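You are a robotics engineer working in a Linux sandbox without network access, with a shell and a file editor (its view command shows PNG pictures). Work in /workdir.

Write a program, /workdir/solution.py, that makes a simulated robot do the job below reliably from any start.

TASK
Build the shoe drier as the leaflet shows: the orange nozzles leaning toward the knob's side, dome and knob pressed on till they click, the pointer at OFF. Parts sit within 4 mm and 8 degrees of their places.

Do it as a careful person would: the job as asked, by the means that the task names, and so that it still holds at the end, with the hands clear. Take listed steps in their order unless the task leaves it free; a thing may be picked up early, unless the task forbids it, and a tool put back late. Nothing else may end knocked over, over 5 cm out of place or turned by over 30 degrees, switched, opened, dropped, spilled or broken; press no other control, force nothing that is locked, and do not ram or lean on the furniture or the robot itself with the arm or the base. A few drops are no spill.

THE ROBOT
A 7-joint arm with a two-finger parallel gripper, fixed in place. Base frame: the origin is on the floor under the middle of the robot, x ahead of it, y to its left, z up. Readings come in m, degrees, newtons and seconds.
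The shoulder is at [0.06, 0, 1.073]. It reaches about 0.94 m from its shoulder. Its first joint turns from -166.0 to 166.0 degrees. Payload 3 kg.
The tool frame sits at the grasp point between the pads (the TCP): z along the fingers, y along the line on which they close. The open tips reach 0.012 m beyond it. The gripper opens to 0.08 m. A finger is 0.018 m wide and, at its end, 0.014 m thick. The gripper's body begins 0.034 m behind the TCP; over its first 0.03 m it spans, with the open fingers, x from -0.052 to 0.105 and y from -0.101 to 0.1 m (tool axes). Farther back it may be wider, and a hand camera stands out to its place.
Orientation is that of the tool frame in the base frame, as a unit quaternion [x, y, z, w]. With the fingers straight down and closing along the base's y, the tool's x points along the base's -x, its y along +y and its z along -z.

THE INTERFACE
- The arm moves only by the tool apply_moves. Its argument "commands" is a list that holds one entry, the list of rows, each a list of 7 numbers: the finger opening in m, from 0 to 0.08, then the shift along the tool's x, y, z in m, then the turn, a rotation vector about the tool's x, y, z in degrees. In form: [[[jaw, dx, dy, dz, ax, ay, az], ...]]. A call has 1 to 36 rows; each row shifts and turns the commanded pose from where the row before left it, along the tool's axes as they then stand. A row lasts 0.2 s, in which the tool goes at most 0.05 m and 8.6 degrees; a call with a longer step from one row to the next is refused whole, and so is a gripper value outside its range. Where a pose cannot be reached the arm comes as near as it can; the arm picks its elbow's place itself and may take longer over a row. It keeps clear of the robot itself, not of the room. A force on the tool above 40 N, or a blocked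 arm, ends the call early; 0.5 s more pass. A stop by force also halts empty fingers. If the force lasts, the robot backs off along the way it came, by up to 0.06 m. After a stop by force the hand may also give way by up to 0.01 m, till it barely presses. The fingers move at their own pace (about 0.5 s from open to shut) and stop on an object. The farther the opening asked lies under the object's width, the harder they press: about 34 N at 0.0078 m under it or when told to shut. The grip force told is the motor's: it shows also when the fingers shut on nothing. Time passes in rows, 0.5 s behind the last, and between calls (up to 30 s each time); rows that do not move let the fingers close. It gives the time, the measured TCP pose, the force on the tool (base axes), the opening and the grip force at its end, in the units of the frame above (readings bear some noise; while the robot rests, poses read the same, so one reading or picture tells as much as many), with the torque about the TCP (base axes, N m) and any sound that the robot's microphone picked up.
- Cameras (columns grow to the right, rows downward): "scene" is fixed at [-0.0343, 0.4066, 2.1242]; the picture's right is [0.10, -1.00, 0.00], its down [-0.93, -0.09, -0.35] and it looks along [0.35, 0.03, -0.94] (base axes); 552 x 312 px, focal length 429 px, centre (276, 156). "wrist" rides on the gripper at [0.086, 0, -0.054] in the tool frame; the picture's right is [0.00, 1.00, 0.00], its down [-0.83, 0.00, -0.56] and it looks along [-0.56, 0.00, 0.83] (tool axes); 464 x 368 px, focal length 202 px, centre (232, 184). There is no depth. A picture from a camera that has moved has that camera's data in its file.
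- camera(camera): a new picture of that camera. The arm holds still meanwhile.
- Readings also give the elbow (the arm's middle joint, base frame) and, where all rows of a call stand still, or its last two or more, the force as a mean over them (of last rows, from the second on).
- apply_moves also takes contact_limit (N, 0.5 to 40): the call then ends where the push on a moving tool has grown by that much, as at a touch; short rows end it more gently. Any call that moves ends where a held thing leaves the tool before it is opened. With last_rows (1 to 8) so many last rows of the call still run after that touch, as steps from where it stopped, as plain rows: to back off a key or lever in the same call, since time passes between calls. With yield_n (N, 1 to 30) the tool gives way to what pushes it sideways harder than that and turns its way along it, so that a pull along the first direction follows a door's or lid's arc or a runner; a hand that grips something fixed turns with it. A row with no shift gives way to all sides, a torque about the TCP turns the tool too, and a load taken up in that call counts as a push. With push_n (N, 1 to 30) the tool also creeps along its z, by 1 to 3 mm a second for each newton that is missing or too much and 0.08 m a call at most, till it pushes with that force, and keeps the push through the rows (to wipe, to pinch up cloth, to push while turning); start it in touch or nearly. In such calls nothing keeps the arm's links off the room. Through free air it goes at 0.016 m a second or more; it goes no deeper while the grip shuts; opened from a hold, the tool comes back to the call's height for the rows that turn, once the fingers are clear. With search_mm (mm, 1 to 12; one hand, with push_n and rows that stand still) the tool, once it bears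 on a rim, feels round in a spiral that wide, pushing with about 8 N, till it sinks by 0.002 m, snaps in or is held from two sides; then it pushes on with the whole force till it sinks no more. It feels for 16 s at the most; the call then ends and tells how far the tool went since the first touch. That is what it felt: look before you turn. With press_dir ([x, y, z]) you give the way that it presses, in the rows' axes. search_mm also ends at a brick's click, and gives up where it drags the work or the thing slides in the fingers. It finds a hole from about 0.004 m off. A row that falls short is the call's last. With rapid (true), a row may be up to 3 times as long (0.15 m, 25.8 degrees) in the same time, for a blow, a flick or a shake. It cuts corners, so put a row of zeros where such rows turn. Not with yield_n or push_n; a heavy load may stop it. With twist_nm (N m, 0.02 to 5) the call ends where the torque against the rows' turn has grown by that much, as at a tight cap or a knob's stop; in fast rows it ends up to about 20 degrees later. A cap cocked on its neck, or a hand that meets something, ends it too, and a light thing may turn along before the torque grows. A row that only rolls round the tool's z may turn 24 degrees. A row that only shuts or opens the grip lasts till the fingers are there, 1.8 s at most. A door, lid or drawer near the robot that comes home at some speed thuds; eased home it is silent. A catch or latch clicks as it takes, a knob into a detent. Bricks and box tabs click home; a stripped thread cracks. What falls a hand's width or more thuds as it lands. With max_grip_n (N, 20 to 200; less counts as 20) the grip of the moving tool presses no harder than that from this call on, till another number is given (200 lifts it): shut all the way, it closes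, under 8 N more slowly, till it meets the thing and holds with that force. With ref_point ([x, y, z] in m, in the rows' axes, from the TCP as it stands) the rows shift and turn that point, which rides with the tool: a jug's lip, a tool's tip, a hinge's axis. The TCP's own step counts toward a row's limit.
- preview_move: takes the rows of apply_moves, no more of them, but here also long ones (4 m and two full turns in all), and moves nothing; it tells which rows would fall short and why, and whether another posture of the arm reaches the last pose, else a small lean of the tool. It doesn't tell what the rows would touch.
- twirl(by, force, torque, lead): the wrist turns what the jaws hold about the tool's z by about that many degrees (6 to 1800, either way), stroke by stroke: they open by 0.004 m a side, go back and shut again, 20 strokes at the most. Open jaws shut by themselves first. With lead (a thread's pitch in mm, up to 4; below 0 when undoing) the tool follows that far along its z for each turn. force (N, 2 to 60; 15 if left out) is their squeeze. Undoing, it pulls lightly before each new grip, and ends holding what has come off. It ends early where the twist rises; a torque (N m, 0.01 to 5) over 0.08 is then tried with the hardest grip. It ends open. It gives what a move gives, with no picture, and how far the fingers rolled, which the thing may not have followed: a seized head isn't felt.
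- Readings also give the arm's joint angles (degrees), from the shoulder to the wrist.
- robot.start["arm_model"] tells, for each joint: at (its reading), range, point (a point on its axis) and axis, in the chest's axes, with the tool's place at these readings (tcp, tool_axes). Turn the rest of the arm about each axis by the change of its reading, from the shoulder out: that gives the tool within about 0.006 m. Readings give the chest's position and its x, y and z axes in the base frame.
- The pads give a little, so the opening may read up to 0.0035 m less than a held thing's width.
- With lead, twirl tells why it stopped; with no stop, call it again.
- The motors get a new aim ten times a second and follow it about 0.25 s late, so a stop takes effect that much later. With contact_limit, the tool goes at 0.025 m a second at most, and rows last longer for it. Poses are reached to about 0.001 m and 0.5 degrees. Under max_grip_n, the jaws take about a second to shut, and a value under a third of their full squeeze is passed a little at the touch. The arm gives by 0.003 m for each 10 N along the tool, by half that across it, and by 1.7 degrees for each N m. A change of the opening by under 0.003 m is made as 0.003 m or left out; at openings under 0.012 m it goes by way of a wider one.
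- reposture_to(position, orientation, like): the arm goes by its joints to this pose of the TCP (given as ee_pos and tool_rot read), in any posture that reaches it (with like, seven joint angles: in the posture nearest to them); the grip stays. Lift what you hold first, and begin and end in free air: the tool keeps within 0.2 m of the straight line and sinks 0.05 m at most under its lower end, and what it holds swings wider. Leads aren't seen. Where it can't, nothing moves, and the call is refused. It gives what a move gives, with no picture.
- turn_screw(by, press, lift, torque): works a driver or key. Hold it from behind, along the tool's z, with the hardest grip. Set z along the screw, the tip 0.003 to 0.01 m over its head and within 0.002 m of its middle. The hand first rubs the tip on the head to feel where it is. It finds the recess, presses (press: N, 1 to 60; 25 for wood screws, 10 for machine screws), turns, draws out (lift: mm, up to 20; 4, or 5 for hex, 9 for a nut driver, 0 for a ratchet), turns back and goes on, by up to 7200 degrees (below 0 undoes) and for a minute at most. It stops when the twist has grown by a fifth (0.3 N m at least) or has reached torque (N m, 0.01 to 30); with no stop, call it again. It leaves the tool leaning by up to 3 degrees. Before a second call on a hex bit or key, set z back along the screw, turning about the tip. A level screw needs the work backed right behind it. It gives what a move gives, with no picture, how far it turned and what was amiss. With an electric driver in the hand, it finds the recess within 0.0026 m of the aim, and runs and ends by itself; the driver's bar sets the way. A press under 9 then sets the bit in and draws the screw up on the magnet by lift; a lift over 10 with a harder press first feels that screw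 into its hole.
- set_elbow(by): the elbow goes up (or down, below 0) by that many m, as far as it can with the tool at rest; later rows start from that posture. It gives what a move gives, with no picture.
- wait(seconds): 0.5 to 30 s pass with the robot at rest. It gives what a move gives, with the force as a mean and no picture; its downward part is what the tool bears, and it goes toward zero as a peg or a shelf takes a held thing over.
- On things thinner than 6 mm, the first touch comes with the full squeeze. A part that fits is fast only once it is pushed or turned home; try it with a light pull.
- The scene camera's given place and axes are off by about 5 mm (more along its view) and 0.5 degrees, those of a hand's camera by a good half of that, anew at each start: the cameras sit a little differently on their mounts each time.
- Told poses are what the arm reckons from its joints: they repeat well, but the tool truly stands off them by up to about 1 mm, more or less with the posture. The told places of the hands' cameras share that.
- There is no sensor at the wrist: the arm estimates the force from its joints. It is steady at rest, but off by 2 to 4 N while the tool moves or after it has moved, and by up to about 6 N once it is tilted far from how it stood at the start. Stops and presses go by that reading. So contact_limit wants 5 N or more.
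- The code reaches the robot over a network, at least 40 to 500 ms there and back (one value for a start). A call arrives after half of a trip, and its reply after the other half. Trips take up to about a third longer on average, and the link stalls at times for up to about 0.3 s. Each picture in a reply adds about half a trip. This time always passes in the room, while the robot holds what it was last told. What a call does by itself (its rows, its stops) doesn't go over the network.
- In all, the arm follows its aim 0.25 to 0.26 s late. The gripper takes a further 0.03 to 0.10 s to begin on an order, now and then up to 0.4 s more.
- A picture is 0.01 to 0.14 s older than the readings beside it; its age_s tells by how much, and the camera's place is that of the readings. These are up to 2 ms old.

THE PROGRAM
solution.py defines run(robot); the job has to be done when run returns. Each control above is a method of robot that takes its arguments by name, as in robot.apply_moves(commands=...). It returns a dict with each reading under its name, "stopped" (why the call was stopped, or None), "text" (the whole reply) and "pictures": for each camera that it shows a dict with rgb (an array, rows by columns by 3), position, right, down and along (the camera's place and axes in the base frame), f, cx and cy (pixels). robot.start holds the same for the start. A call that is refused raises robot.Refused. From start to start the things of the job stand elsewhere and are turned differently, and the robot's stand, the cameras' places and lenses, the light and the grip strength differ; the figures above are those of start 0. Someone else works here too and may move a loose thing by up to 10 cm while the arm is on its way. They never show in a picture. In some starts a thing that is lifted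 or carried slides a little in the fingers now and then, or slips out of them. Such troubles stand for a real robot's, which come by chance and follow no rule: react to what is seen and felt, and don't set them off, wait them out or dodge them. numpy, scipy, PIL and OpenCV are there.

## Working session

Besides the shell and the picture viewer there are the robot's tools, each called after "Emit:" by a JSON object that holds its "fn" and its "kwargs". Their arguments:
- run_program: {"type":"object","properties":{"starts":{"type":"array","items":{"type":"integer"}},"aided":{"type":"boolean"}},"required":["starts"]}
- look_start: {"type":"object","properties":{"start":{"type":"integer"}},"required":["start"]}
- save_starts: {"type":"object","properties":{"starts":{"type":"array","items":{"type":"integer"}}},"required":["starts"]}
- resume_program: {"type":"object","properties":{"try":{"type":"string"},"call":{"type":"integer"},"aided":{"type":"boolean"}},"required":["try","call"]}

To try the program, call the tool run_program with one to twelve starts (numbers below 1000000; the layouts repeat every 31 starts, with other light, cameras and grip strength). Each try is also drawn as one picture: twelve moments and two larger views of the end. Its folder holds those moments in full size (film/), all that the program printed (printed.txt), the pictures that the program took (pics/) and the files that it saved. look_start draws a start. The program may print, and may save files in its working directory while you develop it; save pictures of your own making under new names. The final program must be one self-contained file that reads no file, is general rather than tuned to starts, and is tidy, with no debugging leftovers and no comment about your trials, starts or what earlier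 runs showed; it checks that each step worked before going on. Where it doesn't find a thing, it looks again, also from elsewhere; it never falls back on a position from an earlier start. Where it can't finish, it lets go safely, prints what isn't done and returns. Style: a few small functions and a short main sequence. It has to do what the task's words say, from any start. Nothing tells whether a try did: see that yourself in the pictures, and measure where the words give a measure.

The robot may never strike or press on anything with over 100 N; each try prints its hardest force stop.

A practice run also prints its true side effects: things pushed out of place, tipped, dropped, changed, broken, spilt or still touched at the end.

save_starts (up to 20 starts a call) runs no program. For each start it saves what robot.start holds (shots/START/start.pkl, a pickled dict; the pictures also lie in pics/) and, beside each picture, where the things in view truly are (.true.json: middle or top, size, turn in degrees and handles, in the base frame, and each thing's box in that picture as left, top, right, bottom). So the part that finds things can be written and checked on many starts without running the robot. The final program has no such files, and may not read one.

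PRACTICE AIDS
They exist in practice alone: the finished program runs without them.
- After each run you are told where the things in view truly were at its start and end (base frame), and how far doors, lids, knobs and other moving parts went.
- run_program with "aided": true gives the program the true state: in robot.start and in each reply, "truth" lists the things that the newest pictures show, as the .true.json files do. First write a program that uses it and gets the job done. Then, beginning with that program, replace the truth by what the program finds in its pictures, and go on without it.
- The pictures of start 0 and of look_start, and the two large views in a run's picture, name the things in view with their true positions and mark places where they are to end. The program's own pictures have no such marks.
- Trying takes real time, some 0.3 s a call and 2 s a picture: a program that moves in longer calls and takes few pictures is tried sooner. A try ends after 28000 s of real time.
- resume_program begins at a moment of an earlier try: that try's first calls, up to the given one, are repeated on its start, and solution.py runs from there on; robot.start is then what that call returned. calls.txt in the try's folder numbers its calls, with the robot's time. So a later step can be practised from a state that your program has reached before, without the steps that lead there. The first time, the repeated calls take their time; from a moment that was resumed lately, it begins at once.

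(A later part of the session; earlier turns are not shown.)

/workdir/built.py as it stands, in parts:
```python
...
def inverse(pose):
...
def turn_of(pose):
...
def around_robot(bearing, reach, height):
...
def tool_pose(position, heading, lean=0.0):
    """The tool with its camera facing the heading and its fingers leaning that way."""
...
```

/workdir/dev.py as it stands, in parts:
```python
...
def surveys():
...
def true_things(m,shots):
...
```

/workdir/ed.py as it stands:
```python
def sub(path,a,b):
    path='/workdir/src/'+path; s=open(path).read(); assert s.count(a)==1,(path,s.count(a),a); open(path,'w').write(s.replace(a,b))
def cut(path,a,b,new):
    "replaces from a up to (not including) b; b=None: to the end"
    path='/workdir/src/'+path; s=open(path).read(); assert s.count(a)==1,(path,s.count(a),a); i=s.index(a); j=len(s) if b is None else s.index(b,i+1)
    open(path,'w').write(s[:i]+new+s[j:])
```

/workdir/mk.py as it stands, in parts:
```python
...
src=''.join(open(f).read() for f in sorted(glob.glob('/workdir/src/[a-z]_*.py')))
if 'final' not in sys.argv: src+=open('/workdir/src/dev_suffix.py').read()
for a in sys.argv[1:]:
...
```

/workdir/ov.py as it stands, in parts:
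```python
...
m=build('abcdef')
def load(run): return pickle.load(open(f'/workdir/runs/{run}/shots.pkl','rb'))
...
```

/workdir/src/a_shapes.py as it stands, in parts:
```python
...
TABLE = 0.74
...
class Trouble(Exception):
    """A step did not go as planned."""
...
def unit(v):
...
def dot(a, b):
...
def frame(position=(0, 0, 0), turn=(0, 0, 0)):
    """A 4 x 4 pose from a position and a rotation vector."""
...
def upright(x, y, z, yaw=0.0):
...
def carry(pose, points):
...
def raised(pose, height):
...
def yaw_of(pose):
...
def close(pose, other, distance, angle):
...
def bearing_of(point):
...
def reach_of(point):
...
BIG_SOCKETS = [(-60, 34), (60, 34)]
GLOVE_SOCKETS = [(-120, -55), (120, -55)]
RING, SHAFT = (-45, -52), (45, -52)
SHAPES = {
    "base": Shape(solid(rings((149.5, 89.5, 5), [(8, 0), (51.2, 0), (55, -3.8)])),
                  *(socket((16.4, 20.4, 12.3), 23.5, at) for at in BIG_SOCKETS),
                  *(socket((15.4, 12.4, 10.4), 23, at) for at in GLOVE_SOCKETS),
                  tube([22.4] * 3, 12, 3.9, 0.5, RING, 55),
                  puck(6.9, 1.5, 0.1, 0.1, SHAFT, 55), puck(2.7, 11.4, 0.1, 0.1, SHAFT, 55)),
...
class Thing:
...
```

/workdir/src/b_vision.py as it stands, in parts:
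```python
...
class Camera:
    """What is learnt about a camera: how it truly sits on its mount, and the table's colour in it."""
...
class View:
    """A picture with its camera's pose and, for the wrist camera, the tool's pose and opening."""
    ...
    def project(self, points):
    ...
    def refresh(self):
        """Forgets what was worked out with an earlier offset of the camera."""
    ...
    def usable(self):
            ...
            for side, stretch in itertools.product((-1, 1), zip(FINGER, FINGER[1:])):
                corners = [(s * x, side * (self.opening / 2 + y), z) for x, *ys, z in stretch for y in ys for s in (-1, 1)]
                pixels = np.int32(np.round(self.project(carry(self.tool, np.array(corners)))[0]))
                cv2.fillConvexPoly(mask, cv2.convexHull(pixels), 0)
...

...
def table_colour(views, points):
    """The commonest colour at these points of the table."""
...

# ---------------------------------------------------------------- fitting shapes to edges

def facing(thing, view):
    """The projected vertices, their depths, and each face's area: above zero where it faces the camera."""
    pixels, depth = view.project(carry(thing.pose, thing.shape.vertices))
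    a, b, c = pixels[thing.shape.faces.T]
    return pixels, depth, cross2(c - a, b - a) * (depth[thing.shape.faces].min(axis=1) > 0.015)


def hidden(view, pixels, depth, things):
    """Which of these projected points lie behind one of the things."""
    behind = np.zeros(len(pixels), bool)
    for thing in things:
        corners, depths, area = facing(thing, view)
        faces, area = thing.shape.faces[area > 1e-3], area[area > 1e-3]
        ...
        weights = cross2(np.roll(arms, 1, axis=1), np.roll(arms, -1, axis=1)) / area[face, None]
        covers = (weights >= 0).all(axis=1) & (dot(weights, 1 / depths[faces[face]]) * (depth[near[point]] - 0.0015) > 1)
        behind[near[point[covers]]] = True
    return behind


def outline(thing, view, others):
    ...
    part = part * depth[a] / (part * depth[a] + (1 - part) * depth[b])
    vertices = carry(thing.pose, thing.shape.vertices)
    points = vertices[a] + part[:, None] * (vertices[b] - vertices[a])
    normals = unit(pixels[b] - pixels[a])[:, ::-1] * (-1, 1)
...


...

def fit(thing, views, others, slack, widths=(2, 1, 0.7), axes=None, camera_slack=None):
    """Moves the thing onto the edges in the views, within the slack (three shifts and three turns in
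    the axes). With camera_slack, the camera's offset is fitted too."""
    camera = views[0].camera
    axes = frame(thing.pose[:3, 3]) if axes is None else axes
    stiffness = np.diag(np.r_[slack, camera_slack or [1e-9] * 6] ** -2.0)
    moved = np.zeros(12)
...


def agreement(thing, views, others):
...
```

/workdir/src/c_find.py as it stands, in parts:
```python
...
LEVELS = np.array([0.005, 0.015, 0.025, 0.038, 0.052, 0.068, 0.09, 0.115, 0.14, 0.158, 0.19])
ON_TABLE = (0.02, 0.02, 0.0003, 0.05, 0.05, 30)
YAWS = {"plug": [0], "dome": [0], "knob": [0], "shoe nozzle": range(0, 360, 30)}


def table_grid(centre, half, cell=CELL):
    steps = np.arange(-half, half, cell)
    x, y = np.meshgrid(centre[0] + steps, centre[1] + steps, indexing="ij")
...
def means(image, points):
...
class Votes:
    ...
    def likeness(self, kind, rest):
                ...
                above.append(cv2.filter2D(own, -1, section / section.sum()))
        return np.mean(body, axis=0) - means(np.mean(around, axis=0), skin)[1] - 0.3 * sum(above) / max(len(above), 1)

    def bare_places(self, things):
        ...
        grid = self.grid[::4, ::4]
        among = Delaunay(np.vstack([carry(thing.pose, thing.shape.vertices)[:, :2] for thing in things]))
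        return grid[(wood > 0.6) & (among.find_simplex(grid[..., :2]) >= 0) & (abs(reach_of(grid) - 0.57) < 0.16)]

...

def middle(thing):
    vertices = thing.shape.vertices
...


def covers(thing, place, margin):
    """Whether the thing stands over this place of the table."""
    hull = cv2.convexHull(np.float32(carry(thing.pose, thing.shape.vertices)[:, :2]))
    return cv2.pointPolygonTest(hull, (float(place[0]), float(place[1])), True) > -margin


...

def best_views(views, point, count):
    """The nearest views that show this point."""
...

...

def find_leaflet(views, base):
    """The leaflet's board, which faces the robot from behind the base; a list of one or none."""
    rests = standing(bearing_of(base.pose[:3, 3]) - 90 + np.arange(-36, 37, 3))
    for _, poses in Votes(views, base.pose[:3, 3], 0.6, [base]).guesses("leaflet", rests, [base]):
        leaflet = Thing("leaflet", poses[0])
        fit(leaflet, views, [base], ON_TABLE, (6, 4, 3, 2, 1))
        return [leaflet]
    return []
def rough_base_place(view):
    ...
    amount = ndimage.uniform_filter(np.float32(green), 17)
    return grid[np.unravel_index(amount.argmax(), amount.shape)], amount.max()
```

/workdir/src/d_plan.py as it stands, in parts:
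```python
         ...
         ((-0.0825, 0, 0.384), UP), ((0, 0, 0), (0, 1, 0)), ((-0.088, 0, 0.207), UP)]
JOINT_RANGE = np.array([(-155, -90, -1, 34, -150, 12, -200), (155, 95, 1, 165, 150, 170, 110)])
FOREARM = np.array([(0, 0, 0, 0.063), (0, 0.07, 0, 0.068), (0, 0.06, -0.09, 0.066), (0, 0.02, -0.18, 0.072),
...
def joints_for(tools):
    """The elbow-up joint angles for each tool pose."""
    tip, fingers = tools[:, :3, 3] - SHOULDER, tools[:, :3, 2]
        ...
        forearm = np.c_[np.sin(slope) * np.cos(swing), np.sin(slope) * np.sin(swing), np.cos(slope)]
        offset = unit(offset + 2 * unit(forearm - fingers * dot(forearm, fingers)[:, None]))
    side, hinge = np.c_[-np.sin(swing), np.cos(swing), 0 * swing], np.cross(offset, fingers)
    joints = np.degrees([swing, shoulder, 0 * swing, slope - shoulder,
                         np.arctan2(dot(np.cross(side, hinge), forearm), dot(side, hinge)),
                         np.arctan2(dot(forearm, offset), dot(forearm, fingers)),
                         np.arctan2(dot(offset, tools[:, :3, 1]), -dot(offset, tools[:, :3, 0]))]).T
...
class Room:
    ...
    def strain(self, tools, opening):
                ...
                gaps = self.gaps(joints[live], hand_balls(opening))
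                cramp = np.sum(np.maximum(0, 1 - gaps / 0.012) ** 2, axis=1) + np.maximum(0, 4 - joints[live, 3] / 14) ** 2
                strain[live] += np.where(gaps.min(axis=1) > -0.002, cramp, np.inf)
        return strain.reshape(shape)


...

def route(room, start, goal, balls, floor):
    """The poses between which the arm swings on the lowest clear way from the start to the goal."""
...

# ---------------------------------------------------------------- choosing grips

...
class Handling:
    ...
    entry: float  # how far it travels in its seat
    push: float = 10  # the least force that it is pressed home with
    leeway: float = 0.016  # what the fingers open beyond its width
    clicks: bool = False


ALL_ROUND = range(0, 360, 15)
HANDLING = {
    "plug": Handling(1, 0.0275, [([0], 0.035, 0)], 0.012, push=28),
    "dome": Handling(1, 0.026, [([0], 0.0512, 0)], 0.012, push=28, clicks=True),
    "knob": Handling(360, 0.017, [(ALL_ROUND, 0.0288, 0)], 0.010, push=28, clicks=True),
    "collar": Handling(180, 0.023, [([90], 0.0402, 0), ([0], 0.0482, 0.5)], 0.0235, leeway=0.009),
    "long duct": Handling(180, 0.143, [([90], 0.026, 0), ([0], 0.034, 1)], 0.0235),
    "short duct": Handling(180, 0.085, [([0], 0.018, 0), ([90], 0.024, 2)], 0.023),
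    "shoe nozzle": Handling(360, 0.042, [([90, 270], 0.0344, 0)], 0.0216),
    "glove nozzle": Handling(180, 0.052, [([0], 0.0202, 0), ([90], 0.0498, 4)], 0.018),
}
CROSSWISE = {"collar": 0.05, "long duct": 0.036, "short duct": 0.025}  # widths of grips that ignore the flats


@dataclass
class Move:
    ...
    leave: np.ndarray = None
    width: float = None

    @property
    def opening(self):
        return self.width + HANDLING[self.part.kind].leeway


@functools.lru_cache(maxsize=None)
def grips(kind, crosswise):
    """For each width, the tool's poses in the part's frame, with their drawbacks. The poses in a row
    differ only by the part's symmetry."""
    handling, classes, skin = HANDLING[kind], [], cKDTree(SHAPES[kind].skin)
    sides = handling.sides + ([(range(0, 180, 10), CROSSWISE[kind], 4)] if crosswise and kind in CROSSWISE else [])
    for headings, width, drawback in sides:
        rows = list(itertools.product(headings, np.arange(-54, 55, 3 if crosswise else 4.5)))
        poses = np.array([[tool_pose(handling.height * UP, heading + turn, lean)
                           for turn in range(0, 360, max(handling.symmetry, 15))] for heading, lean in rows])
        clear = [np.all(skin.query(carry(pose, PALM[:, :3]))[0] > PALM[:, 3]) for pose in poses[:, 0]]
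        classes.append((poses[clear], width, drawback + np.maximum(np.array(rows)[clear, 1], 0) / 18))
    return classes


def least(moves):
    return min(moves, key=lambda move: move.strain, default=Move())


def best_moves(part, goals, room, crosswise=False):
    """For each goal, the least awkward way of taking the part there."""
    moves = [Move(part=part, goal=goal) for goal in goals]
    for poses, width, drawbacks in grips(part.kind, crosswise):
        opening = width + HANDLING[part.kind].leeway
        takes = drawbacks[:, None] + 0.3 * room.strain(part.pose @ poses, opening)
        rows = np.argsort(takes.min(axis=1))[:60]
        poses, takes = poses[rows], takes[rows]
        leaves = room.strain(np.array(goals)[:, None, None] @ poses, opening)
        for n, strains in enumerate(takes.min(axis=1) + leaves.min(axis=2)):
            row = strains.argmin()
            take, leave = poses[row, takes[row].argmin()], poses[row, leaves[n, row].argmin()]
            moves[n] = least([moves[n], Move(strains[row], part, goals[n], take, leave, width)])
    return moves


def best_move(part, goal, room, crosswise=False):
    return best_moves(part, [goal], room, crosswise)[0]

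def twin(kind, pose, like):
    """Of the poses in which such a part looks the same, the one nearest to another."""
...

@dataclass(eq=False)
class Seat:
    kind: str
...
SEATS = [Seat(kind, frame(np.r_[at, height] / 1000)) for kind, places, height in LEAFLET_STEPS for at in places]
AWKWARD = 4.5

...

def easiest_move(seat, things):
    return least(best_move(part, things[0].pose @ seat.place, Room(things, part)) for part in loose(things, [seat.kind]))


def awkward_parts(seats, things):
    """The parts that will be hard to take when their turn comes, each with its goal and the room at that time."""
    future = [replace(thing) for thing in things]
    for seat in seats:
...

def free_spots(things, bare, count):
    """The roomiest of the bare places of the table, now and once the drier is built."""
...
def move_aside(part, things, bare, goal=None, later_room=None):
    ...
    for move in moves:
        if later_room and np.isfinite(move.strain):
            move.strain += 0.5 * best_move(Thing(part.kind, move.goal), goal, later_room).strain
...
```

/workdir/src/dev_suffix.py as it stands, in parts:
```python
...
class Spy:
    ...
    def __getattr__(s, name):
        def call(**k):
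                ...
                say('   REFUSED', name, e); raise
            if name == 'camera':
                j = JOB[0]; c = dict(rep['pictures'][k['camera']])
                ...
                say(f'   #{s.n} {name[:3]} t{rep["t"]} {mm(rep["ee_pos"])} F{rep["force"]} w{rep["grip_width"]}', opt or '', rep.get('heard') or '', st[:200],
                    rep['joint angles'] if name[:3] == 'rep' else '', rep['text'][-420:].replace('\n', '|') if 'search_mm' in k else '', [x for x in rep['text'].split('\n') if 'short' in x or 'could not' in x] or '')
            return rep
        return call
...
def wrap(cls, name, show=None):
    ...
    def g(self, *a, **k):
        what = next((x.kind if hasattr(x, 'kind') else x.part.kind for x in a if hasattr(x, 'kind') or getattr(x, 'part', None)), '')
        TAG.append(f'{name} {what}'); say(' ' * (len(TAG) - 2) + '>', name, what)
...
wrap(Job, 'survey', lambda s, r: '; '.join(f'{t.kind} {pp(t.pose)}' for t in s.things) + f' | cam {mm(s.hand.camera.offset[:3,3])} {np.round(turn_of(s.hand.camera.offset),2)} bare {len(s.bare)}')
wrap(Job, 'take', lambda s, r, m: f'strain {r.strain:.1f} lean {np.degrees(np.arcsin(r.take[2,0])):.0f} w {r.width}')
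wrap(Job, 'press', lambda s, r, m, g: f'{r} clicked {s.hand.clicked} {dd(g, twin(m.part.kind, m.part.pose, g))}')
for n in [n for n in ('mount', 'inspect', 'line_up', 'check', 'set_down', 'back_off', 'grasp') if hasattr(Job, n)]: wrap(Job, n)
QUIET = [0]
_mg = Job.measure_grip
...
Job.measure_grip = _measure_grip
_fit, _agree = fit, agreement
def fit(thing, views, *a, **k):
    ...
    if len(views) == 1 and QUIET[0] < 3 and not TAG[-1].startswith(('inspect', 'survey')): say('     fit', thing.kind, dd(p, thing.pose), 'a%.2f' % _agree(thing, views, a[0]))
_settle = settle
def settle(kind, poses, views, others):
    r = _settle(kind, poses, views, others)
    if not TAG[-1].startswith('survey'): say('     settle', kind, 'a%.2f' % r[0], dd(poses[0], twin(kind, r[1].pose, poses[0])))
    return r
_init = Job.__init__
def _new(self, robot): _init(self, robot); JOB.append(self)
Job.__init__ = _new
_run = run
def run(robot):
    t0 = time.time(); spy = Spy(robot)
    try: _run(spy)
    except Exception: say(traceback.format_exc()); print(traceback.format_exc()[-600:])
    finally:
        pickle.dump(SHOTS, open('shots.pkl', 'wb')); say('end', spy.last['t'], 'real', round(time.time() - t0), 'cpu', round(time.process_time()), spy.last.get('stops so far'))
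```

Emit:
{"fn": "resume_program", "kwargs": {"try": "014_start11", "call": 257, "aided": true}}

```text
start 11: the program ran to its end; ended at 456 s after 2 calls; force stops 0; side effects: none; picture: runs/016_start11/film.png
truly, at the start (base frame, m): drier base middle [0.534, 0.385, 0.779], turned -44.0 degrees; cedar plug middle [0.361, 0.553, 0.755], turned 103.0 degrees; drip collar middle [0.253, 0.626, 0.751], turned -47.0 degrees; long air duct middle [0.535, 0.712, 0.82], turned -130.0 degrees; shoe nozzle middle [0.674, 0.243, 0.771], turned -62.0 degrees; short air duct middle [0.711, 0.17, 0.79], turned -74.0 degrees; glove nozzle middle [0.638, 0.124, 0.775], turned 128.0 degrees; drip collar middle [0.385, 0.725, 0.751], turned 155.0 degrees; long air duct middle [0.223, 0.482, 0.82], turned 102.0 degrees; shoe nozzle middle [0.81, 0.077, 0.771], turned 88.0 degrees; short air duct middle [0.764, 0.232, 0.79], turned -19.0 degrees; glove nozzle middle [0.691, 0.048, 0.775], turned -86.0 degrees; vent dome middle [0.353, 0.276, 0.758], turned -173.0 degrees; timer knob middle [0.454, 0.19, 0.75], turned 15.0 degrees
truly, at the end (base frame, m): drier base middle [0.534, 0.384, 0.779], turned -44.0 degrees; drip collar middle [0.515, 0.451, 0.806], turned -45.0 degrees; long air duct middle [0.514, 0.451, 0.875], turned 136.0 degrees; shoe nozzle middle [0.592, 0.359, 0.964], turned -43.0 degrees; short air duct middle [0.394, 0.246, 0.79], turned -143.0 degrees; glove nozzle middle [0.638, 0.124, 0.775], turned 128.0 degrees; drip collar middle [0.601, 0.367, 0.806], turned -44.0 degrees; long air duct middle [0.6, 0.367, 0.875], turned -44.0 degrees; shoe nozzle middle [0.507, 0.442, 0.964], turned -44.0 degrees; short air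 duct middle [0.764, 0.232, 0.79], turned -19.0 degrees; glove nozzle middle [0.691, 0.048, 0.775], turned -86.0 degrees; vent dome middle [0.465, 0.378, 0.814], turned -58.0 degrees; timer knob middle [0.53, 0.316, 0.807], turned -44.0 degrees; shoe drier leaflet middle [0.706, 0.516, 0.873], turned -43.0 degrees
[0.5999, 0.3675, 0.9936] [0.3, -1.2, 0.4] [0.17, 0.19, 0.06]
open [599.5 367.3 993.5] [0.9, -0.9, -0.6] [0.06, 0.3, 0.14] None None 455.4
[('long air duct', [0.514, 0.451, 0.875], 0), ('shoe nozzle', [0.592, 0.359, 0.964], 0), ('long air duct', [0.6, 0.367, 0.875], 0), ('shoe nozzle', [0.507, 0.442, 0.964], 0)]
```

```bash
cd /workdir && for s in 12 29; do echo == $s; grep -n -B5 -A1 -m1 "REFUSED" runs/014_start$s/log.txt | cut -c1-260; done; echo == 23; grep -n -A9 -m1 "> mount knob" runs/014_start23/log.txt | cut -c1-260; echo == slips; grep -n -B4 "left the tool" runs/01[1-4]*/log.txt | cut -c1-250
```

```text
== 12
255-   #161 app t279.0 [579.1, 708.3, 763.0] F[-1.3, 1.2, 0.4] w0.0496      
256-   #162 app t280.2 [579.1, 708.4, 807.4] F[-1.3, 1.0, 0.3] w0.0496      
257-  = take strain 11.1 lean 33 w 0.05
258-> set_down collar
259-   #163 app t282.1 [578.3, 708.9, 867.3] F[-2.7, 1.8, -1.6] w0.0496      
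260:   REFUSED reposture_to it found no way there; nothing moved
261-> back_off 
== 29
241-   #142 app t221.6 [453.7, 831.0, 882.5] F[1.8, -1.6, -1.5] w0.0262      
242-   #143 app t222.8 [453.7, 832.1, 927.5] F[0.9, -1.1, -2.4] w0.0262      
243-  = take strain 15.6 lean 45 w 0.036
244-> set_down long duct
245-   #144 app t223.9 [449.3, 822.9, 928.1] F[1.4, 0.3, -2.2] w0.0262      
246:   REFUSED reposture_to it found no way there; nothing moved
247-> back_off 
== 23
201:> mount knob
202- > take knob
203-   #132 rep t226.8 [512.3, 364.4, 801.4] F[-1.3, 1.9, 0.4] w0.0692    [37.5, 33.3, 0.8, 112.8, 3.6, 42.7, 16.0]  
204-   #133 app t227.8 [512.3, 364.2, 801.6] F[-0.5, 0.4, 0.7] w0.0452      
205-  > inspect knob
206-   #134 shot 34
207-     settle knob a0.64 d[-1.3, -0.3, 0.4] r[-0.0, 0.0, 0.4]
208-  > grasp knob
209-   #135 app t228.9 [510.8, 363.4, 792.4] F[-0.8, -0.5, -0.1] w0.0452      
210-   #136 app t231.1 [511.2, 363.6, 757.1] F[-0.9, 1.3, 0.5] w0.0452 {'contact_limit': 8}     
== slips
runs/014_start12/log.txt-161-   #98 shot 25
runs/014_start12/log.txt-162-     settle collar a0.64 d[-0.1, 0.0, -0.6] r[-0.0, 0.1, 0.3]
runs/014_start12/log.txt-163-   #99 app t164.3 [206.7, 773.6, 763.1] F[-1.3, 0.8, -0.3] w0.0496      
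runs/014_start12/log.txt-164-   #100 app t165.6 [206.8, 773.7, 763.4] F[-1.5, 0.8, -1.5] w0.0394      
runs/014_start12/log.txt:165:   #101 app t166.9 [207.1, 774.0, 809.2] F[-1.1, 0.2, -1.7] w0.0   stopped in row 3: the held thing left the tool; the commanded pose is now the measured one   
--
runs/014_start17/log.txt-41-   #33 shot 10
runs/014_start17/log.txt-42-     settle plug a0.63 d[-0.4, 0.4, 0.1] r[0.0, 0.0, 0.4]
runs/014_start17/log.txt-43-   #34 app t61.2 [227.9, 452.0, 767.8] F[1.1, 1.2, -0.8] w0.051      
runs/014_start17/log.txt-44-   #35 app t62.4 [227.9, 451.9, 767.7] F[1.1, 1.1, -0.8] w0.0347      
runs/014_start17/log.txt:45:   #36 app t63.5 [228.5, 451.7, 812.6] F[1.1, 0.8, -0.4] w0.0   stopped in row 3: the held thing left the tool; the commanded pose is now the measured one   
```

```bash
cd /workdir && cat dev.py ov.py t_plan2.py; sed -n 28,50p runs/014_start2/log.txt | cut -c1-200
```

```text
import pickle,glob,re,numpy as np,cv2,json,sys
NAMES={'drier base':'base','cedar plug':'plug','vent dome':'dome','timer knob':'knob','drip collar':'collar','long air duct':'long duct','short air duct':'short duct','shoe nozzle':'shoe nozzle','glove nozzle':'glove nozzle','shoe drier leaflet':'leaflet'}
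import types
def build(parts=None):
    src=''.join(open(f).read() for f in sorted(glob.glob('/workdir/src/[a-z]_*.py')) if parts is None or f.split('/')[-1][0] in parts)
    open('/workdir/built.py','w').write(src)
    m=types.ModuleType('built'); sys.modules['built']=m; exec(compile(src,'/workdir/built.py','exec'),m.__dict__); return m
def surveys():
    d={int(re.findall(r'start(\d+)',f)[0]):f for f in glob.glob('/workdir/runs/01[12]_start*/shots.pkl')}
    return dict(sorted(d.items(),key=lambda kv:kv[0]%31))
def true_things(m,shots):
    out=[]
    for s in shots:
        for t in s['truth'] or []:
            if t['name'] not in NAMES: continue
            k=NAMES[t['name']]; T=m.upright(*t['centre'][:2],t['foot_top_z'][0],t['yaw'])
            if k=='shoe nozzle': T=T@m.frame((0,.012,0))
            if not any(o.kind==k and np.linalg.norm(o.pose[:2,3]-T[:2,3])<.01 for o in out): out.append(m.Thing(k,T))
    return out
def tile(ims,cols,out='/workdir/v/a.png'):
    ims=list(ims)
    while len(ims)%cols: ims.append(ims[0]*0)
    cv2.imwrite(out,np.vstack([np.hstack(ims[i:i+cols]) for i in range(0,len(ims),cols)])[...,::-1])
"""ov.py RUN idxs scale cols [crop] : overlays of the things as known at the NEXT shot (after fitting), raw if idx is negative"""
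from dev import *
m=build('abcdef')
def load(run): return pickle.load(open(f'/workdir/runs/{run}/shots.pkl','rb'))
def view(c):
    c=dict(c); c['rgb']=cv2.imdecode(c['rgb'],1); cam=m.Camera(); cam.offset=c['offset']; cam.table_colour=c['colour']
    return m.View(c,cam,c['tool'],c['w'])
def things(c): return [m.Thing(k,p,m.SEATS[s] if s is not None else None) for k,p,s,h in c['things']]
def held(c,T): return next((t for t,x in zip(T,c['things']) if x[3]),None)
def draw(v,T,scale,label='',crop=None):
    im=cv2.resize(v.rgb.astype(np.uint8),None,fx=scale,fy=scale,interpolation=cv2.INTER_CUBIC)
    for t in T:
        try: P,_=m.outline(t,v,T)
        except Exception: continue
        for u in ((v.project(P)[0]+.5)*scale).astype(int): im[max(u[1]-1,0):u[1]+(scale>2),max(u[0]-1,0):u[0]+(scale>2)]=(0,255,255)
    im=np.ascontiguousarray(im[::-1,::-1])
    if crop: im=np.ascontiguousarray(im[int(crop[1]*scale):int(crop[3]*scale),int(crop[0]*scale):int(crop[2]*scale)])
    cv2.putText(im,label,(5,18),0,0.55,(255,0,0),2); return im
if __name__=='__main__':
    S=load(sys.argv[1]); crop=eval(sys.argv[5]) if len(sys.argv)>5 else None
    tile([draw(view(S[abs(i)]),things(S[i]) if i>=0 else [],float(sys.argv[3]),f"{abs(i)} {S[abs(i)]['name']}",crop) for i in map(int,sys.argv[2].split(','))],int(sys.argv[4]))
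from dev import *
import time
from util import truth
m=build('abcd')
def layout(l):
    T=[]
    for st in (l,l+31,l+62):
        try: T.append({'truth':truth(st)})
        except Exception: pass
    for st,f in surveys().items():
        if st%31==l: T+=pickle.load(open(f,'rb'))
    T=true_things(m,T); T.sort(key=lambda t:t.kind!='base'); return T
def one(l):
    t0=time.time(); T=layout(l); line=f'{l} n{len(T)}'
    grid=m.table_grid(T[0].pose[:3,3],.7,.016); among=m.Delaunay(np.vstack([m.carry(t.pose,t.shape.vertices)[:,:2] for t in T]))
    bare=grid[(among.find_simplex(grid[...,:2])>=0)&(abs(m.reach_of(grid)-.57)<.16)]
    def tl(mv): return f'{mv.strain:.0f}'+(f'/{np.degrees(np.arcsin(mv.take[2,0])):.0f}' if mv.take is not None and abs(mv.take[2,0])>.2 else '')
    while m.empty_seats(T):
        seats=m.empty_seats(T)
        for _ in range(6):
            mv=m.clearing_move(seats if seats[0] is m.SEATS[5] else seats[:1],T,bare)
            if not mv: break
            line+=f' [{mv.part.kind} {tl(mv)} w{mv.width*1000:.0f}]'; mv.part.pose=mv.goal
        mv=m.easiest_move(seats[0],T)
        if mv.strain>3: line+=f' {seats[0].kind}:{tl(mv)}'
        mv.part.pose,mv.part.seat=mv.goal,seats[0]
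    return line+f' t{time.time()-t0:.0f}'
if __name__=='__main__':
    import multiprocessing as mp
    with mp.Pool(2) as p:
        for l in p.imap(one,[int(a) for a in sys.argv[1:]] or range(31)): print(l,flush=True)
   #27 shot 8
  = survey base [494.4, 549.8, 740.0] y57.3 t0.0; leaflet [681.8, 803.1, 741.3] y-44.6 t0.0; shoe nozzle [591.1, 399.1, 740.3] y108.4 t0.0; shoe nozzle [396.4, 313.1, 740.0] y-158.9 t0.0; glove nozzle
> mount plug
 > take plug
   #28 rep t59.2 [291.2, 431.4, 812.6] F[0.3, -0.7, -0.5] w0.08    [61.5, 19.0, 0.3, 139.0, -0.9, 21.9, 67.3]  
   #29 app t60.3 [292.0, 432.6, 811.1] F[0.4, -0.1, 1.0] w0.051      
  > inspect plug
   #30 shot 9
  TRUTH drier base [0.477, 0.496, 0.779] 57.0 tilt 0 d0.056 
     settle plug a0.51 d[-0.8, 0.5, 0.3] r[0.0, 0.0, 0.3]
  > grasp plug
   #31 app t61.8 [290.3, 431.6, 802.6] F[-0.6, 1.9, -0.7] w0.051      
   #32 app t64.1 [290.4, 432.5, 767.7] F[-0.5, 1.0, -1.3] w0.051 {'contact_limit': 8}     
   > inspect plug
   #33 shot 10
     settle plug a0.50 d[-1.1, 0.8, -0.2] r[-0.0, 0.0, -0.1]
   #34 app t65.5 [289.6, 432.7, 767.5] F[0.7, 0.5, -1.4] w0.051      
   #35 app t66.8 [289.6, 432.6, 767.4] F[0.7, 0.5, -1.4] w0.0348      
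   #36 app t68.2 [289.7, 432.5, 812.4] F[-1.5, 0.6, -0.5] w0.0348      
  = take strain 0.0 lean -0 w 0.035
 > line_up plug
   #37 app t69.8 [289.4, 432.5, 872.2] F[-1.0, -0.1, -0.9] w0.0348      
   #38 rep t76.7 [513.4, 484.0, 877.7] F[-0.5, 0.8, -2.2] w0.0348    [48.0, 33.2, -1.3, 100.7, 0.8, 46.3, -190.8]  
```

```bash
cd /workdir && grep -n "hardest\|limit\|blocked\|TRUTH\|!!\|> mount\|> take" runs/014_start23/log.txt | sed -n 1,40p | cut -c1-220; grep -n "0\.9, -146\|-146\." runs/014_start23/log.txt | cut -c1-240; cat runs/014_start23/printed.txt | head
```

```text
30:> mount plug
31: > take plug
36:  TRUTH foam insoles box [0.454, 1.048, 0.795] -37.0 tilt 0 d9.000 
40:   #32 app t60.1 [403.3, 747.6, 767.3] F[-0.6, 1.2, -0.5] w0.0512 {'contact_limit': 8}     
61:   #44 app t73.6 [699.3, 490.5, 832.4] F[-2.9, 1.1, -1.3] w0.0348 {'contact_limit': 7}  CL   
62:   #45 app t76.6 [699.3, 490.4, 832.2] F[-7.2, -2.5, 2.3] w0.0348 {'contact_limit': 28}  CL   
64:   #46 app t79.8 [699.2, 491.5, 857.0] F[-0.4, 1.7, -1.2] w0.0348 {'contact_limit': 7}     
78:   #54 app t87.2 [699.0, 490.7, 832.6] F[-2.1, 0.2, 0.7] w0.0348 {'contact_limit': 7}  CL   
80:   #56 app t102.5 [699.9, 491.3, 823.3] F[-5.9, -1.0, 2.8] w0.0348 {'contact_limit': 28}  CL   
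88:> mount dome
89: > take dome
98:   #65 app t117.3 [333.3, 376.4, 766.2] F[-0.3, 2.1, 1.4] w0.0668 {'contact_limit': 8}     
119:   #77 app t136.2 [700.5, 493.8, 822.6] F[0.7, 1.4, 0.1] w0.052 {'contact_limit': 7}  CL   
120:   #78 app t139.5 [700.8, 493.8, 821.5] F[-1.4, -0.4, 2.0] w0.052 {'contact_limit': 28} snap CL   
128:> take knob
133:  TRUTH long air duct [0.406, 0.284, 0.757] -60.0 tilt 90 d0.104 
137:   #86 app t154.4 [513.9, 364.0, 757.0] F[-2.7, 0.9, -0.1] w0.0448 {'contact_limit': 8}     
146:  !! set_down there is no clear way for the arm
148:   #91 app t160.1 [513.1, 364.9, 832.1] F[-0.9, 1.2, -0.6] w0.0292 {'contact_limit': 7}     
155:   #96 app t165.7 [513.1, 365.5, 757.1] F[-0.7, 3.1, -1.3] w0.0292 {'contact_limit': 7}  CL   
162:  !! survey there is no clear way for the arm
167:  !! survey there is no clear way for the arm
201:> mount knob
202: > take knob
210:   #136 app t231.1 [511.2, 363.6, 757.1] F[-0.9, 1.3, 0.5] w0.0452 {'contact_limit': 8}     
231:   #148 app t246.3 [640.1, 559.7, 820.8] F[0.1, 1.2, -0.5] w0.0284 {'contact_limit': 7}  CL   
232:   #149 app t250.0 [640.5, 559.9, 813.7] F[-2.2, -1.2, 3.5] w0.0284 {'contact_limit': 28} snap CL   
240:> mount collar
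241: > take collar
249:   #157 app t262.2 [254.1, 704.8, 763.1] F[0.4, 1.1, 0.8] w0.0496 {'contact_limit': 8}     
270:   #169 app t277.8 [646.6, 423.3, 817.9] F[-1.1, 1.0, 0.5] w0.0396 {'contact_limit': 7}  CL   
271:   #170 app t279.5 [646.9, 423.3, 818.0] F[-0.4, 1.8, 1.3] w0.0396 {'contact_limit': 10}  CL   
279:> mount collar
280: > take collar
288:   #178 app t291.7 [231.1, 526.8, 763.5] F[-0.8, 1.1, 1.6] w0.0496 {'contact_limit': 8}     
309:   #190 app t305.2 [565.5, 511.7, 818.4] F[0.3, 2.3, 0.7] w0.0396 {'contact_limit': 7}  CL   
310:   #191 app t307.1 [565.6, 511.8, 818.1] F[-1.1, 1.5, 0.8] w0.0396 {'contact_limit': 10}  CL   
318:> mount long duct
319: > take long duct
326:  !! inspect the long duct is not where it was
Trouble: there is no clear way for the arm
Trouble: there is no clear way for the arm
Trouble: there is no clear way for the arm
Trouble: the long duct is not where it was
Not mounted: long duct, long duct, shoe nozzle, shoe nozzle, short duct, short duct, glove nozzle, glove nozzle
```

```bash
cd /workdir && sed -n 120,147p runs/014_start23/log.txt | cut -c1-230
```

```text
   #78 app t139.5 [700.8, 493.8, 821.5] F[-1.4, -0.4, 2.0] w0.052 {'contact_limit': 28} snap CL   
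  = press True clicked True d[1.3, 0.3, 1.7] r[0.4, -0.1, 0.2]
   #79 app t141.1 [700.8, 493.7, 821.4] F[0.4, 1.4, 0.4] w0.0668      
   #80 app t142.3 [700.2, 493.2, 865.7] F[-1.4, 3.0, -1.4] w0.0668      
 > check dome
   #81 shot 20
     fit base d[-0.3, 0.3, -0.8] r[-0.0, -0.0, -0.0] a0.80
     fit dome d[1.0, -0.1, 1.9] r[0.1, 0.3, 0.1] a0.61
> take knob
   #82 rep t150.2 [512.7, 364.1, 821.9] F[-1.5, 1.9, -1.0] w0.0668    [32.3, 27.4, 1.5, 130.9, -35.3, 0.9, -145.8]  
   #83 app t151.3 [512.4, 363.9, 801.7] F[-1.3, 0.3, -0.5] w0.0448      
 > inspect knob
   #84 shot 21
  TRUTH long air duct [0.406, 0.284, 0.757] -60.0 tilt 90 d0.104 
     settle knob a0.65 d[0.9, 0.2, 0.5] r[-0.0, -0.0, 0.6]
 > grasp knob
   #85 app t152.5 [513.4, 364.5, 791.6] F[-3.0, 2.6, -0.1] w0.0448      
   #86 app t154.4 [513.9, 364.0, 757.0] F[-2.7, 0.9, -0.1] w0.0448 {'contact_limit': 8}     
  > inspect knob
   #87 shot 22
     settle knob a0.69 d[0.6, 0.5, 0.6] r[-0.0, 0.0, -0.2]
   #88 app t155.5 [513.6, 365.1, 757.2] F[-2.2, 0.7, -0.6] w0.0448      
   #89 app t156.7 [513.6, 365.0, 757.2] F[-2.2, 0.7, -0.6] w0.0292      
   #90 app t157.9 [513.5, 365.2, 802.0] F[-1.3, 1.7, -0.5] w0.0292      
  = take strain 4.4 lean 21 w 0.0288
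> set_down knob
  !! set_down there is no clear way for the arm
> back_off 
```

```bash
cd /workdir && export OMP_NUM_THREADS=1 OPENBLAS_NUM_THREADS=1 && cat > t_a.py <<'E'
from ov import *
np.set_printoptions(precision=3,suppress=True,linewidth=150)
S=load('014_start23')
for i in (20,21,22):
    t=S[i]['tool']; q=m.joints_for(t[None]); f=m.link_poses(q)[6][0]
    print(i,q.round(1),np.linalg.norm(f[:3,3]-t[:3,3]),m.turn_of(m.inverse(f)@t))
q=np.array([[32.3, 27.4, 1.5, 130.9, -35.3, 0.9, -145.8]]); t=m.link_poses(q)[6][0]; print(t, m.joints_for(t[None]))
# convergence statistics
rng=np.random.default_rng(0)
T=np.array([m.tool_pose(m.around_robot(rng.uniform(0,80),rng.uniform(.35,.9),rng.uniform(.75,1.1)),rng.uniform(0,360),rng.uniform(-54,54)) for _ in range(5000)])
q=m.joints_for(T); ok=m.in_range(q); F=m.link_poses(q)[6]; e=np.linalg.norm(F[:,:3,3]-T[:,:3,3],axis=1)
print(ok.mean(), (e[ok]>.003).mean(), (e[ok]>.01).mean())
for lo,hi in ((12,16),(16,20),(20,25),(25,30),(30,40),(40,180)):
    k=ok&(q[:,5]>lo)&(q[:,5]<hi); print(lo,hi,k.sum(),(e[k]>.003).mean().round(3), e[k].max().round(3))
E
python t_a.py; sed -n 120,124p runs/014_start23/calls.txt; python - <<'E'
import re
L=open('/workdir/runs/014_start23/log.txt').read().split('\n')
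print([l[:200] for l in L[100:125] if ' rep ' in l]); print(L[29][:900])
E
```

```text
20 [[  38.3   60.     0.    56.8   -4.4   56.1 -152.8]] 6.547040658713815e-11 [-0.  0.  0.]
21 [[  33.4   39.1    0.   102.   -25.1   16.2 -154.7]] 0.16715782928122536 [ 6.965 -3.286 -2.236]
22 [[  36.    45.9    0.    96.5  -17.4   15.8 -160.8]] 0.1737105523593651 [ 4.478 -1.556 -1.344]
[[ 0.769  0.566  0.297  0.513]
 [ 0.529 -0.824  0.2    0.364]
 [ 0.358  0.003 -0.934  0.822]
 [ 0.     0.     0.     1.   ]] [[  29.698   32.312    0.     114.525  -21.702   10.783 -162.089]]
0.6234 0.004812319538017324 0.004812319538017324
12 16 100 0.07 0.176
16 20 117 0.051 0.176
20 25 181 0.011 0.176
25 30 164 0.0 0.0
30 40 387 0.0 0.0
40 180 2168 0.0 0.0
120 199.0 s reposture_to
121 200.0 s apply_moves
122 200.1 s camera
123 201.6 s reposture_to
124 202.6 s apply_moves
['   #71 rep t129.7 [700.3, 493.0, 890.5] F[-0.5, 1.0, -1.0] w0.052    [36.5, 57.5, 3.2, 57.8, -7.6, 57.1, -151.6]  ']
> mount plug
```

```bash
cd /workdir && cp -r src src_v1 && python - <<'E'
from ed import *
# ---- shapes
sub('a_shapes.py','''    @property
    def shape(self):
        return SHAPES[self.kind]
''','''    @property
    def shape(self):
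        return SHAPES[self.kind]

    @property
    def corners(self):
        return carry(self.pose, self.shape.vertices)

    @property
    def middle(self):
        return carry(self.pose, (self.shape.vertices.min(axis=0) + self.shape.vertices.max(axis=0)) / 2)

    @property
    def fallen(self):
        return self.pose[2, 2] < 0.7

    def spun(self, yaw):
        """Its pose after a turn about the vertical through its middle."""
        return upright(*self.middle, yaw) @ frame(-self.middle) @ self.pose

    def resting(self, place):
        """Its pose after a shift that brings its middle over the place, and its lowest point down to it."""
        return frame(place - np.r_[self.middle[:2], self.corners[:, 2].min()]) @ self.pose


def without(things, thing):
    return [other for other in things if other is not thing]


@dataclass(eq=False)
class Seat:
    kind: str
    place: np.ndarray  # in the base's frame


LEAFLET_STEPS = [("plug", [RING], 55), ("dome", [RING], 55), ("knob", [SHAFT], 57), ("collar", BIG_SOCKETS, 55),
                 ("long duct", BIG_SOCKETS, 55), ("shoe nozzle", BIG_SOCKETS, 193.4),
                 ("short duct", GLOVE_SOCKETS, 55), ("glove nozzle", GLOVE_SOCKETS, 137)]
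SEATS = [Seat(kind, frame(np.r_[at, height] / 1000)) for kind, places, height in LEAFLET_STEPS for at in places]


def assembly(pose, seats):
    """The base at this pose, followed by the parts on these seats."""
    return [Thing("base", pose)] + [Thing(seat.kind, pose @ seat.place, seat) for seat in seats]
''')
# ---- vision
sub('b_vision.py','''                corners = [(s * x, side * (self.opening / 2 + y), z) for x, *ys, z in stretch for y in ys for s in (-1, 1)]
''','''                corners = [(sign * x, side * (self.opening / 2 + y), z)
                           for x, *ys, z in stretch for y in ys for sign in (-1, 1)]
''')
sub('b_vision.py','''        covers = (weights >= 0).all(axis=1) & (dot(weights, 1 / depths[faces[face]]) * (depth[near[point]] - 0.0015) > 1)
        behind[near[point[covers]]] = True
''','''        nearer = dot(weights, 1 / depths[faces[face]]) * (depth[near[point]] - 0.0015) > 1
        behind[near[point[nearer & (weights >= 0).all(axis=1)]]] = True
''')
sub('b_vision.py','''    vertices = carry(thing.pose, thing.shape.vertices)
''','''    vertices = thing.corners
''')
sub('b_vision.py','view.project(carry(thing.pose, thing.shape.vertices))','view.project(thing.corners)')
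open('/workdir/src/b_vision.py','a').write('''

def best_fit(kind, poses, views, others, slack, widths=CLOSE_UP, axes=None):
    """The agreement and the pose of the best of the fits that start from these poses."""
    trials = [Thing(kind, pose) for pose in poses]
    for thing in trials:
        fit(thing, views, others, slack, widths, axes)
    return max(((agreement(thing, views, others), thing.pose) for thing in trials), key=lambda trial: trial[0])


def refuted(thing, views, others):
    """Whether the views ought to show the thing at its pose, but do not."""
    shown = sum(len(outline(thing, view, others)[0]) for view in views)
    return shown > 60 and best_fit(thing.kind, [thing.pose], views, others, ON_SEAT, (2, 1))[0] < 0.2
''')
sub('b_vision.py','''# ---------------------------------------------------------------- fitting shapes to edges

''','''# ---------------------------------------------------------------- fitting shapes to edges
# A slack tells how far a thing may be from its expected pose: three shifts and three turns.

ON_TABLE = (0.02, 0.02, 0.0003, 0.05, 0.05, 30)
IN_HAND = (0.0015, 0.0015, 0.0007, 1.5, 1.5, 3)
UNDER_HAND = (0.003, 0.003, 0.0007, 0.2, 0.2, 1)
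IN_SOCKET = (0.0003, 0.0003, 0.0005, 1, 1, 2)
ON_SEAT = (0.0007, 0.0007, 0.003, 1, 1, 5)
ON_MOUNT = (0.004, 0.004, 0.004, 0.8, 0.8, 0.8)
FIXED = (1e-9,) * 6
CLOSE_UP = (4, 3, 2, 1.5, 1, 0.7)  # how many pixels away edges are sought, round by round


''')
sub('b_vision.py','''def fit(thing, views, others, slack, widths=(2, 1, 0.7), axes=None, camera_slack=None):
    """Moves the thing onto the edges in the views, within the slack (three shifts and three turns in
    the axes). With camera_slack, the camera's offset is fitted too."""''','''def fit(thing, views, others, slack, widths=CLOSE_UP, axes=None, camera_slack=FIXED):
    """Moves the thing (in these axes) and the camera on its mount until the edges in the views are met."""''')
sub('b_vision.py','camera_slack or [1e-9] * 6','camera_slack')
# ---- find
sub('c_find.py','''ON_TABLE = (0.02, 0.02, 0.0003, 0.05, 0.05, 30)
YAWS = {"plug": [0], "dome": [0], "knob": [0], "shoe nozzle": range(0, 360, 30)}
''','''YAWS = {"plug": [0], "dome": [0], "knob": [0], "shoe nozzle": range(0, 360, 30)}
FALLS = {"plug": [(0, 90, 0)], "dome": [(0, 90, 0)], "knob": [(0, 90, 0)], "collar": [],
         "long duct": [(0, 90, 0), (90, 0, 0)], "short duct": [(90, 0, 0)], "glove nozzle": [(93.7, 0, 0)],
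         "shoe nozzle": [(0, 91, 0), (0, -91, 0), (68, 0, 0)]}  # the turns that lay a part on its side
''')
sub('c_find.py','''        return np.mean(body, axis=0) - means(np.mean(around, axis=0), skin)[1] - 0.3 * sum(above) / max(len(above), 1)
''','''        beyond = means(np.mean(around, axis=0), skin)[1] + 0.3 * sum(above) / max(len(above), 1)
        return np.mean(body, axis=0) - beyond
''')
sub('c_find.py','np.vstack([carry(thing.pose, thing.shape.vertices)[:, :2] for thing in things])','np.vstack([thing.corners[:, :2] for thing in things])')
cut('c_find.py','def middle(thing):','def covers','')
sub('c_find.py','np.float32(carry(thing.pose, thing.shape.vertices)[:, :2])','np.float32(thing.corners[:, :2])')
sub('c_find.py','''def best_views''','''def lying(kind):
    poses = [Thing(kind, frame(turn=turn)).resting(np.zeros(3)) for turn in FALLS[kind]]
    return [turned @ pose for pose in poses for turned in standing(range(0, 360, 10))]


def best_views''')
cut('c_find.py','def settle(','def find_leaflet','''def settle(kind, poses, views, others):
    """The part on the table that fits the views best, starting from these poses, after its agreement with them."""
    trials = [Thing(kind, pose) for pose in poses]
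    views = best_views(views, trials[0].middle, 5)
    near = views[0].project(trials[0].middle)[1] < 0.22
    for part in trials:
        fit(part, views, others, ON_TABLE, (6, 4) * int(near) + (3, 2, 1.5))
        if kind == "knob" and not part.fallen:
            aim_pointer(part, views)
        fit(part, views, others, ON_TABLE, (1, 1))
    return max(((agreement(part, views, others), part) for part in trials), key=lambda trial: trial[0])


def find_parts(votes, kind, count, known, fallen_too):
    """Up to so many parts of this kind, besides the known things."""
    trials, found = [], []
    for rests in filter(None, (standing(YAWS.get(kind, range(0, 180, 30))), fallen_too and lying(kind))):
        for likeness, poses in itertools.islice(votes.guesses(kind, rests, known), count + 2):
            score, part = settle(kind, poses, votes.views, known)
            trials.append((score + likeness, part))
    for score, part in sorted(trials, key=lambda trial: -trial[0]):
        if score > 0.45 and not any(covers(other, part.middle, 0.004) for other in known + found):
            found.append(part)
    return found[:count]


def find_base(views, place, seats):
    """The pose of the base near this place, with parts on these seats. Fitting the bare base also tells
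    how the camera sits on its mount."""
    camera, offset, trials = views[0].camera, views[0].camera.offset, []
    guesses = Votes(views, place, 0.35).guesses("base", standing(range(0, 180, 4)), [])
    for (_, poses), turn in itertools.product(itertools.islice(guesses, 1), (0, 180)):
        (base, *parts), camera.offset = assembly(poses[0] @ upright(0, 0, 0, turn), seats), offset
        fit(base, views, parts, ON_TABLE, (8, 6, 5) + CLOSE_UP, camera_slack=FIXED if seats else ON_MOUNT)
        things = assembly(base.pose, seats)
        scores = [agreement(thing, views, things) for thing in things]
        if scores[0] > 0.35:
            trials.append((sum(scores), base.pose, camera.offset))
    _, pose, camera.offset = max(trials, key=lambda trial: trial[0], default=(0, None, offset))
    if pose is None:
        raise Trouble("the drier's base was not found")
    return upright(*pose[:2, 3], TABLE, yaw_of(pose))


''')
sub('c_find.py','''def find_leaflet(views, base):
    """The leaflet's board, which faces the robot from behind the base; a list of one or none."""
    rests = standing(bearing_of(base.pose[:3, 3]) - 90 + np.arange(-36, 37, 3))
    for _, poses in Votes(views, base.pose[:3, 3], 0.6, [base]).guesses("leaflet", rests, [base]):
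        leaflet = Thing("leaflet", poses[0])
        fit(leaflet, views, [base], ON_TABLE, (6, 4, 3, 2, 1))
''','''def find_leaflet(views, drier):
    """The leaflet's board, which faces the robot from behind the drier; a list of one or none."""
    rests = standing(bearing_of(drier[0].middle) - 90 + np.arange(-36, 37, 3))
    for _, poses in Votes(views, drier[0].middle, 0.6, drier).guesses("leaflet", rests, drier):
        leaflet = Thing("leaflet", poses[0])
        fit(leaflet, views, drier, ON_TABLE, (6, 4, 3, 2, 1))
''')
sub('c_find.py','amount.shape)], amount.max()','amount.shape)]')
# ---- plan
sub('d_plan.py','''    """The elbow-up joint angles for each tool pose."""''','''    """The elbow-up joint angles for each tool pose; out of range where there are none."""''')
sub('d_plan.py','''        offset = unit(offset + 2 * unit(forearm - fingers * dot(forearm, fingers)[:, None]))
''','''        wanted = unit(forearm - fingers * dot(forearm, fingers)[:, None])
        solved, offset = dot(offset, wanted) > 0.9995, unit(offset + 2 * wanted)
''')
sub('d_plan.py','np.arctan2(dot(forearm, offset), dot(forearm, fingers)),','np.arctan2(dot(forearm, offset), dot(forearm, fingers)) * solved,')
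sub('d_plan.py','(-155, -90, -1, 34, -150, 12, -200)','(-155, -90, -1, 34, -150, 15, -200)')
sub('d_plan.py','''                cramp = np.sum(np.maximum(0, 1 - gaps / 0.012) ** 2, axis=1) + np.maximum(0, 4 - joints[live, 3] / 14) ** 2
                strain[live] += np.where(gaps.min(axis=1) > -0.002, cramp, np.inf)
''','''                cramp = np.sum(np.maximum(0, 1 - gaps / 0.012) ** 2, axis=1)
                stretch = np.maximum(0, 4 - joints[live, 3] / 14) ** 2
                strain[live] += np.where(gaps.min(axis=1) > -0.002, cramp + stretch, np.inf)
''')
cut('d_plan.py','def route(','# ---------------------------------------------------------------- choosing','''def route(room, start, goal, balls, height):
    """The poses between which the arm swings from the start to the goal: at this height if that is clear,
    or else higher, or else lower."""
    ways = []
    for level in np.r_[np.arange(height, 1.21, 0.02), np.arange(height - 0.02, TABLE, -0.02)]:
        first, last = aloft(start, level), aloft(goal, level)
        ends = joints_for(np.array([first, last]))
        swing = np.linspace(*ends, 2 + int(abs(ends[1] - ends[0]).max() / 1.5))
        spare = room.gaps(swing, balls).min() - 0.02
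        for low, high in ((start, first), (goal, last)):
            gaps = room.gaps(joints_for(np.vstack([[low], between(low, high, 12)])), balls).min(axis=1)
            spare = min(spare, gaps.min() - min(gaps[0] - 0.002, 0.003))
        if in_range(ends, 7).all():
            ways.append((spare, first, last))
            if spare > 0:
                break
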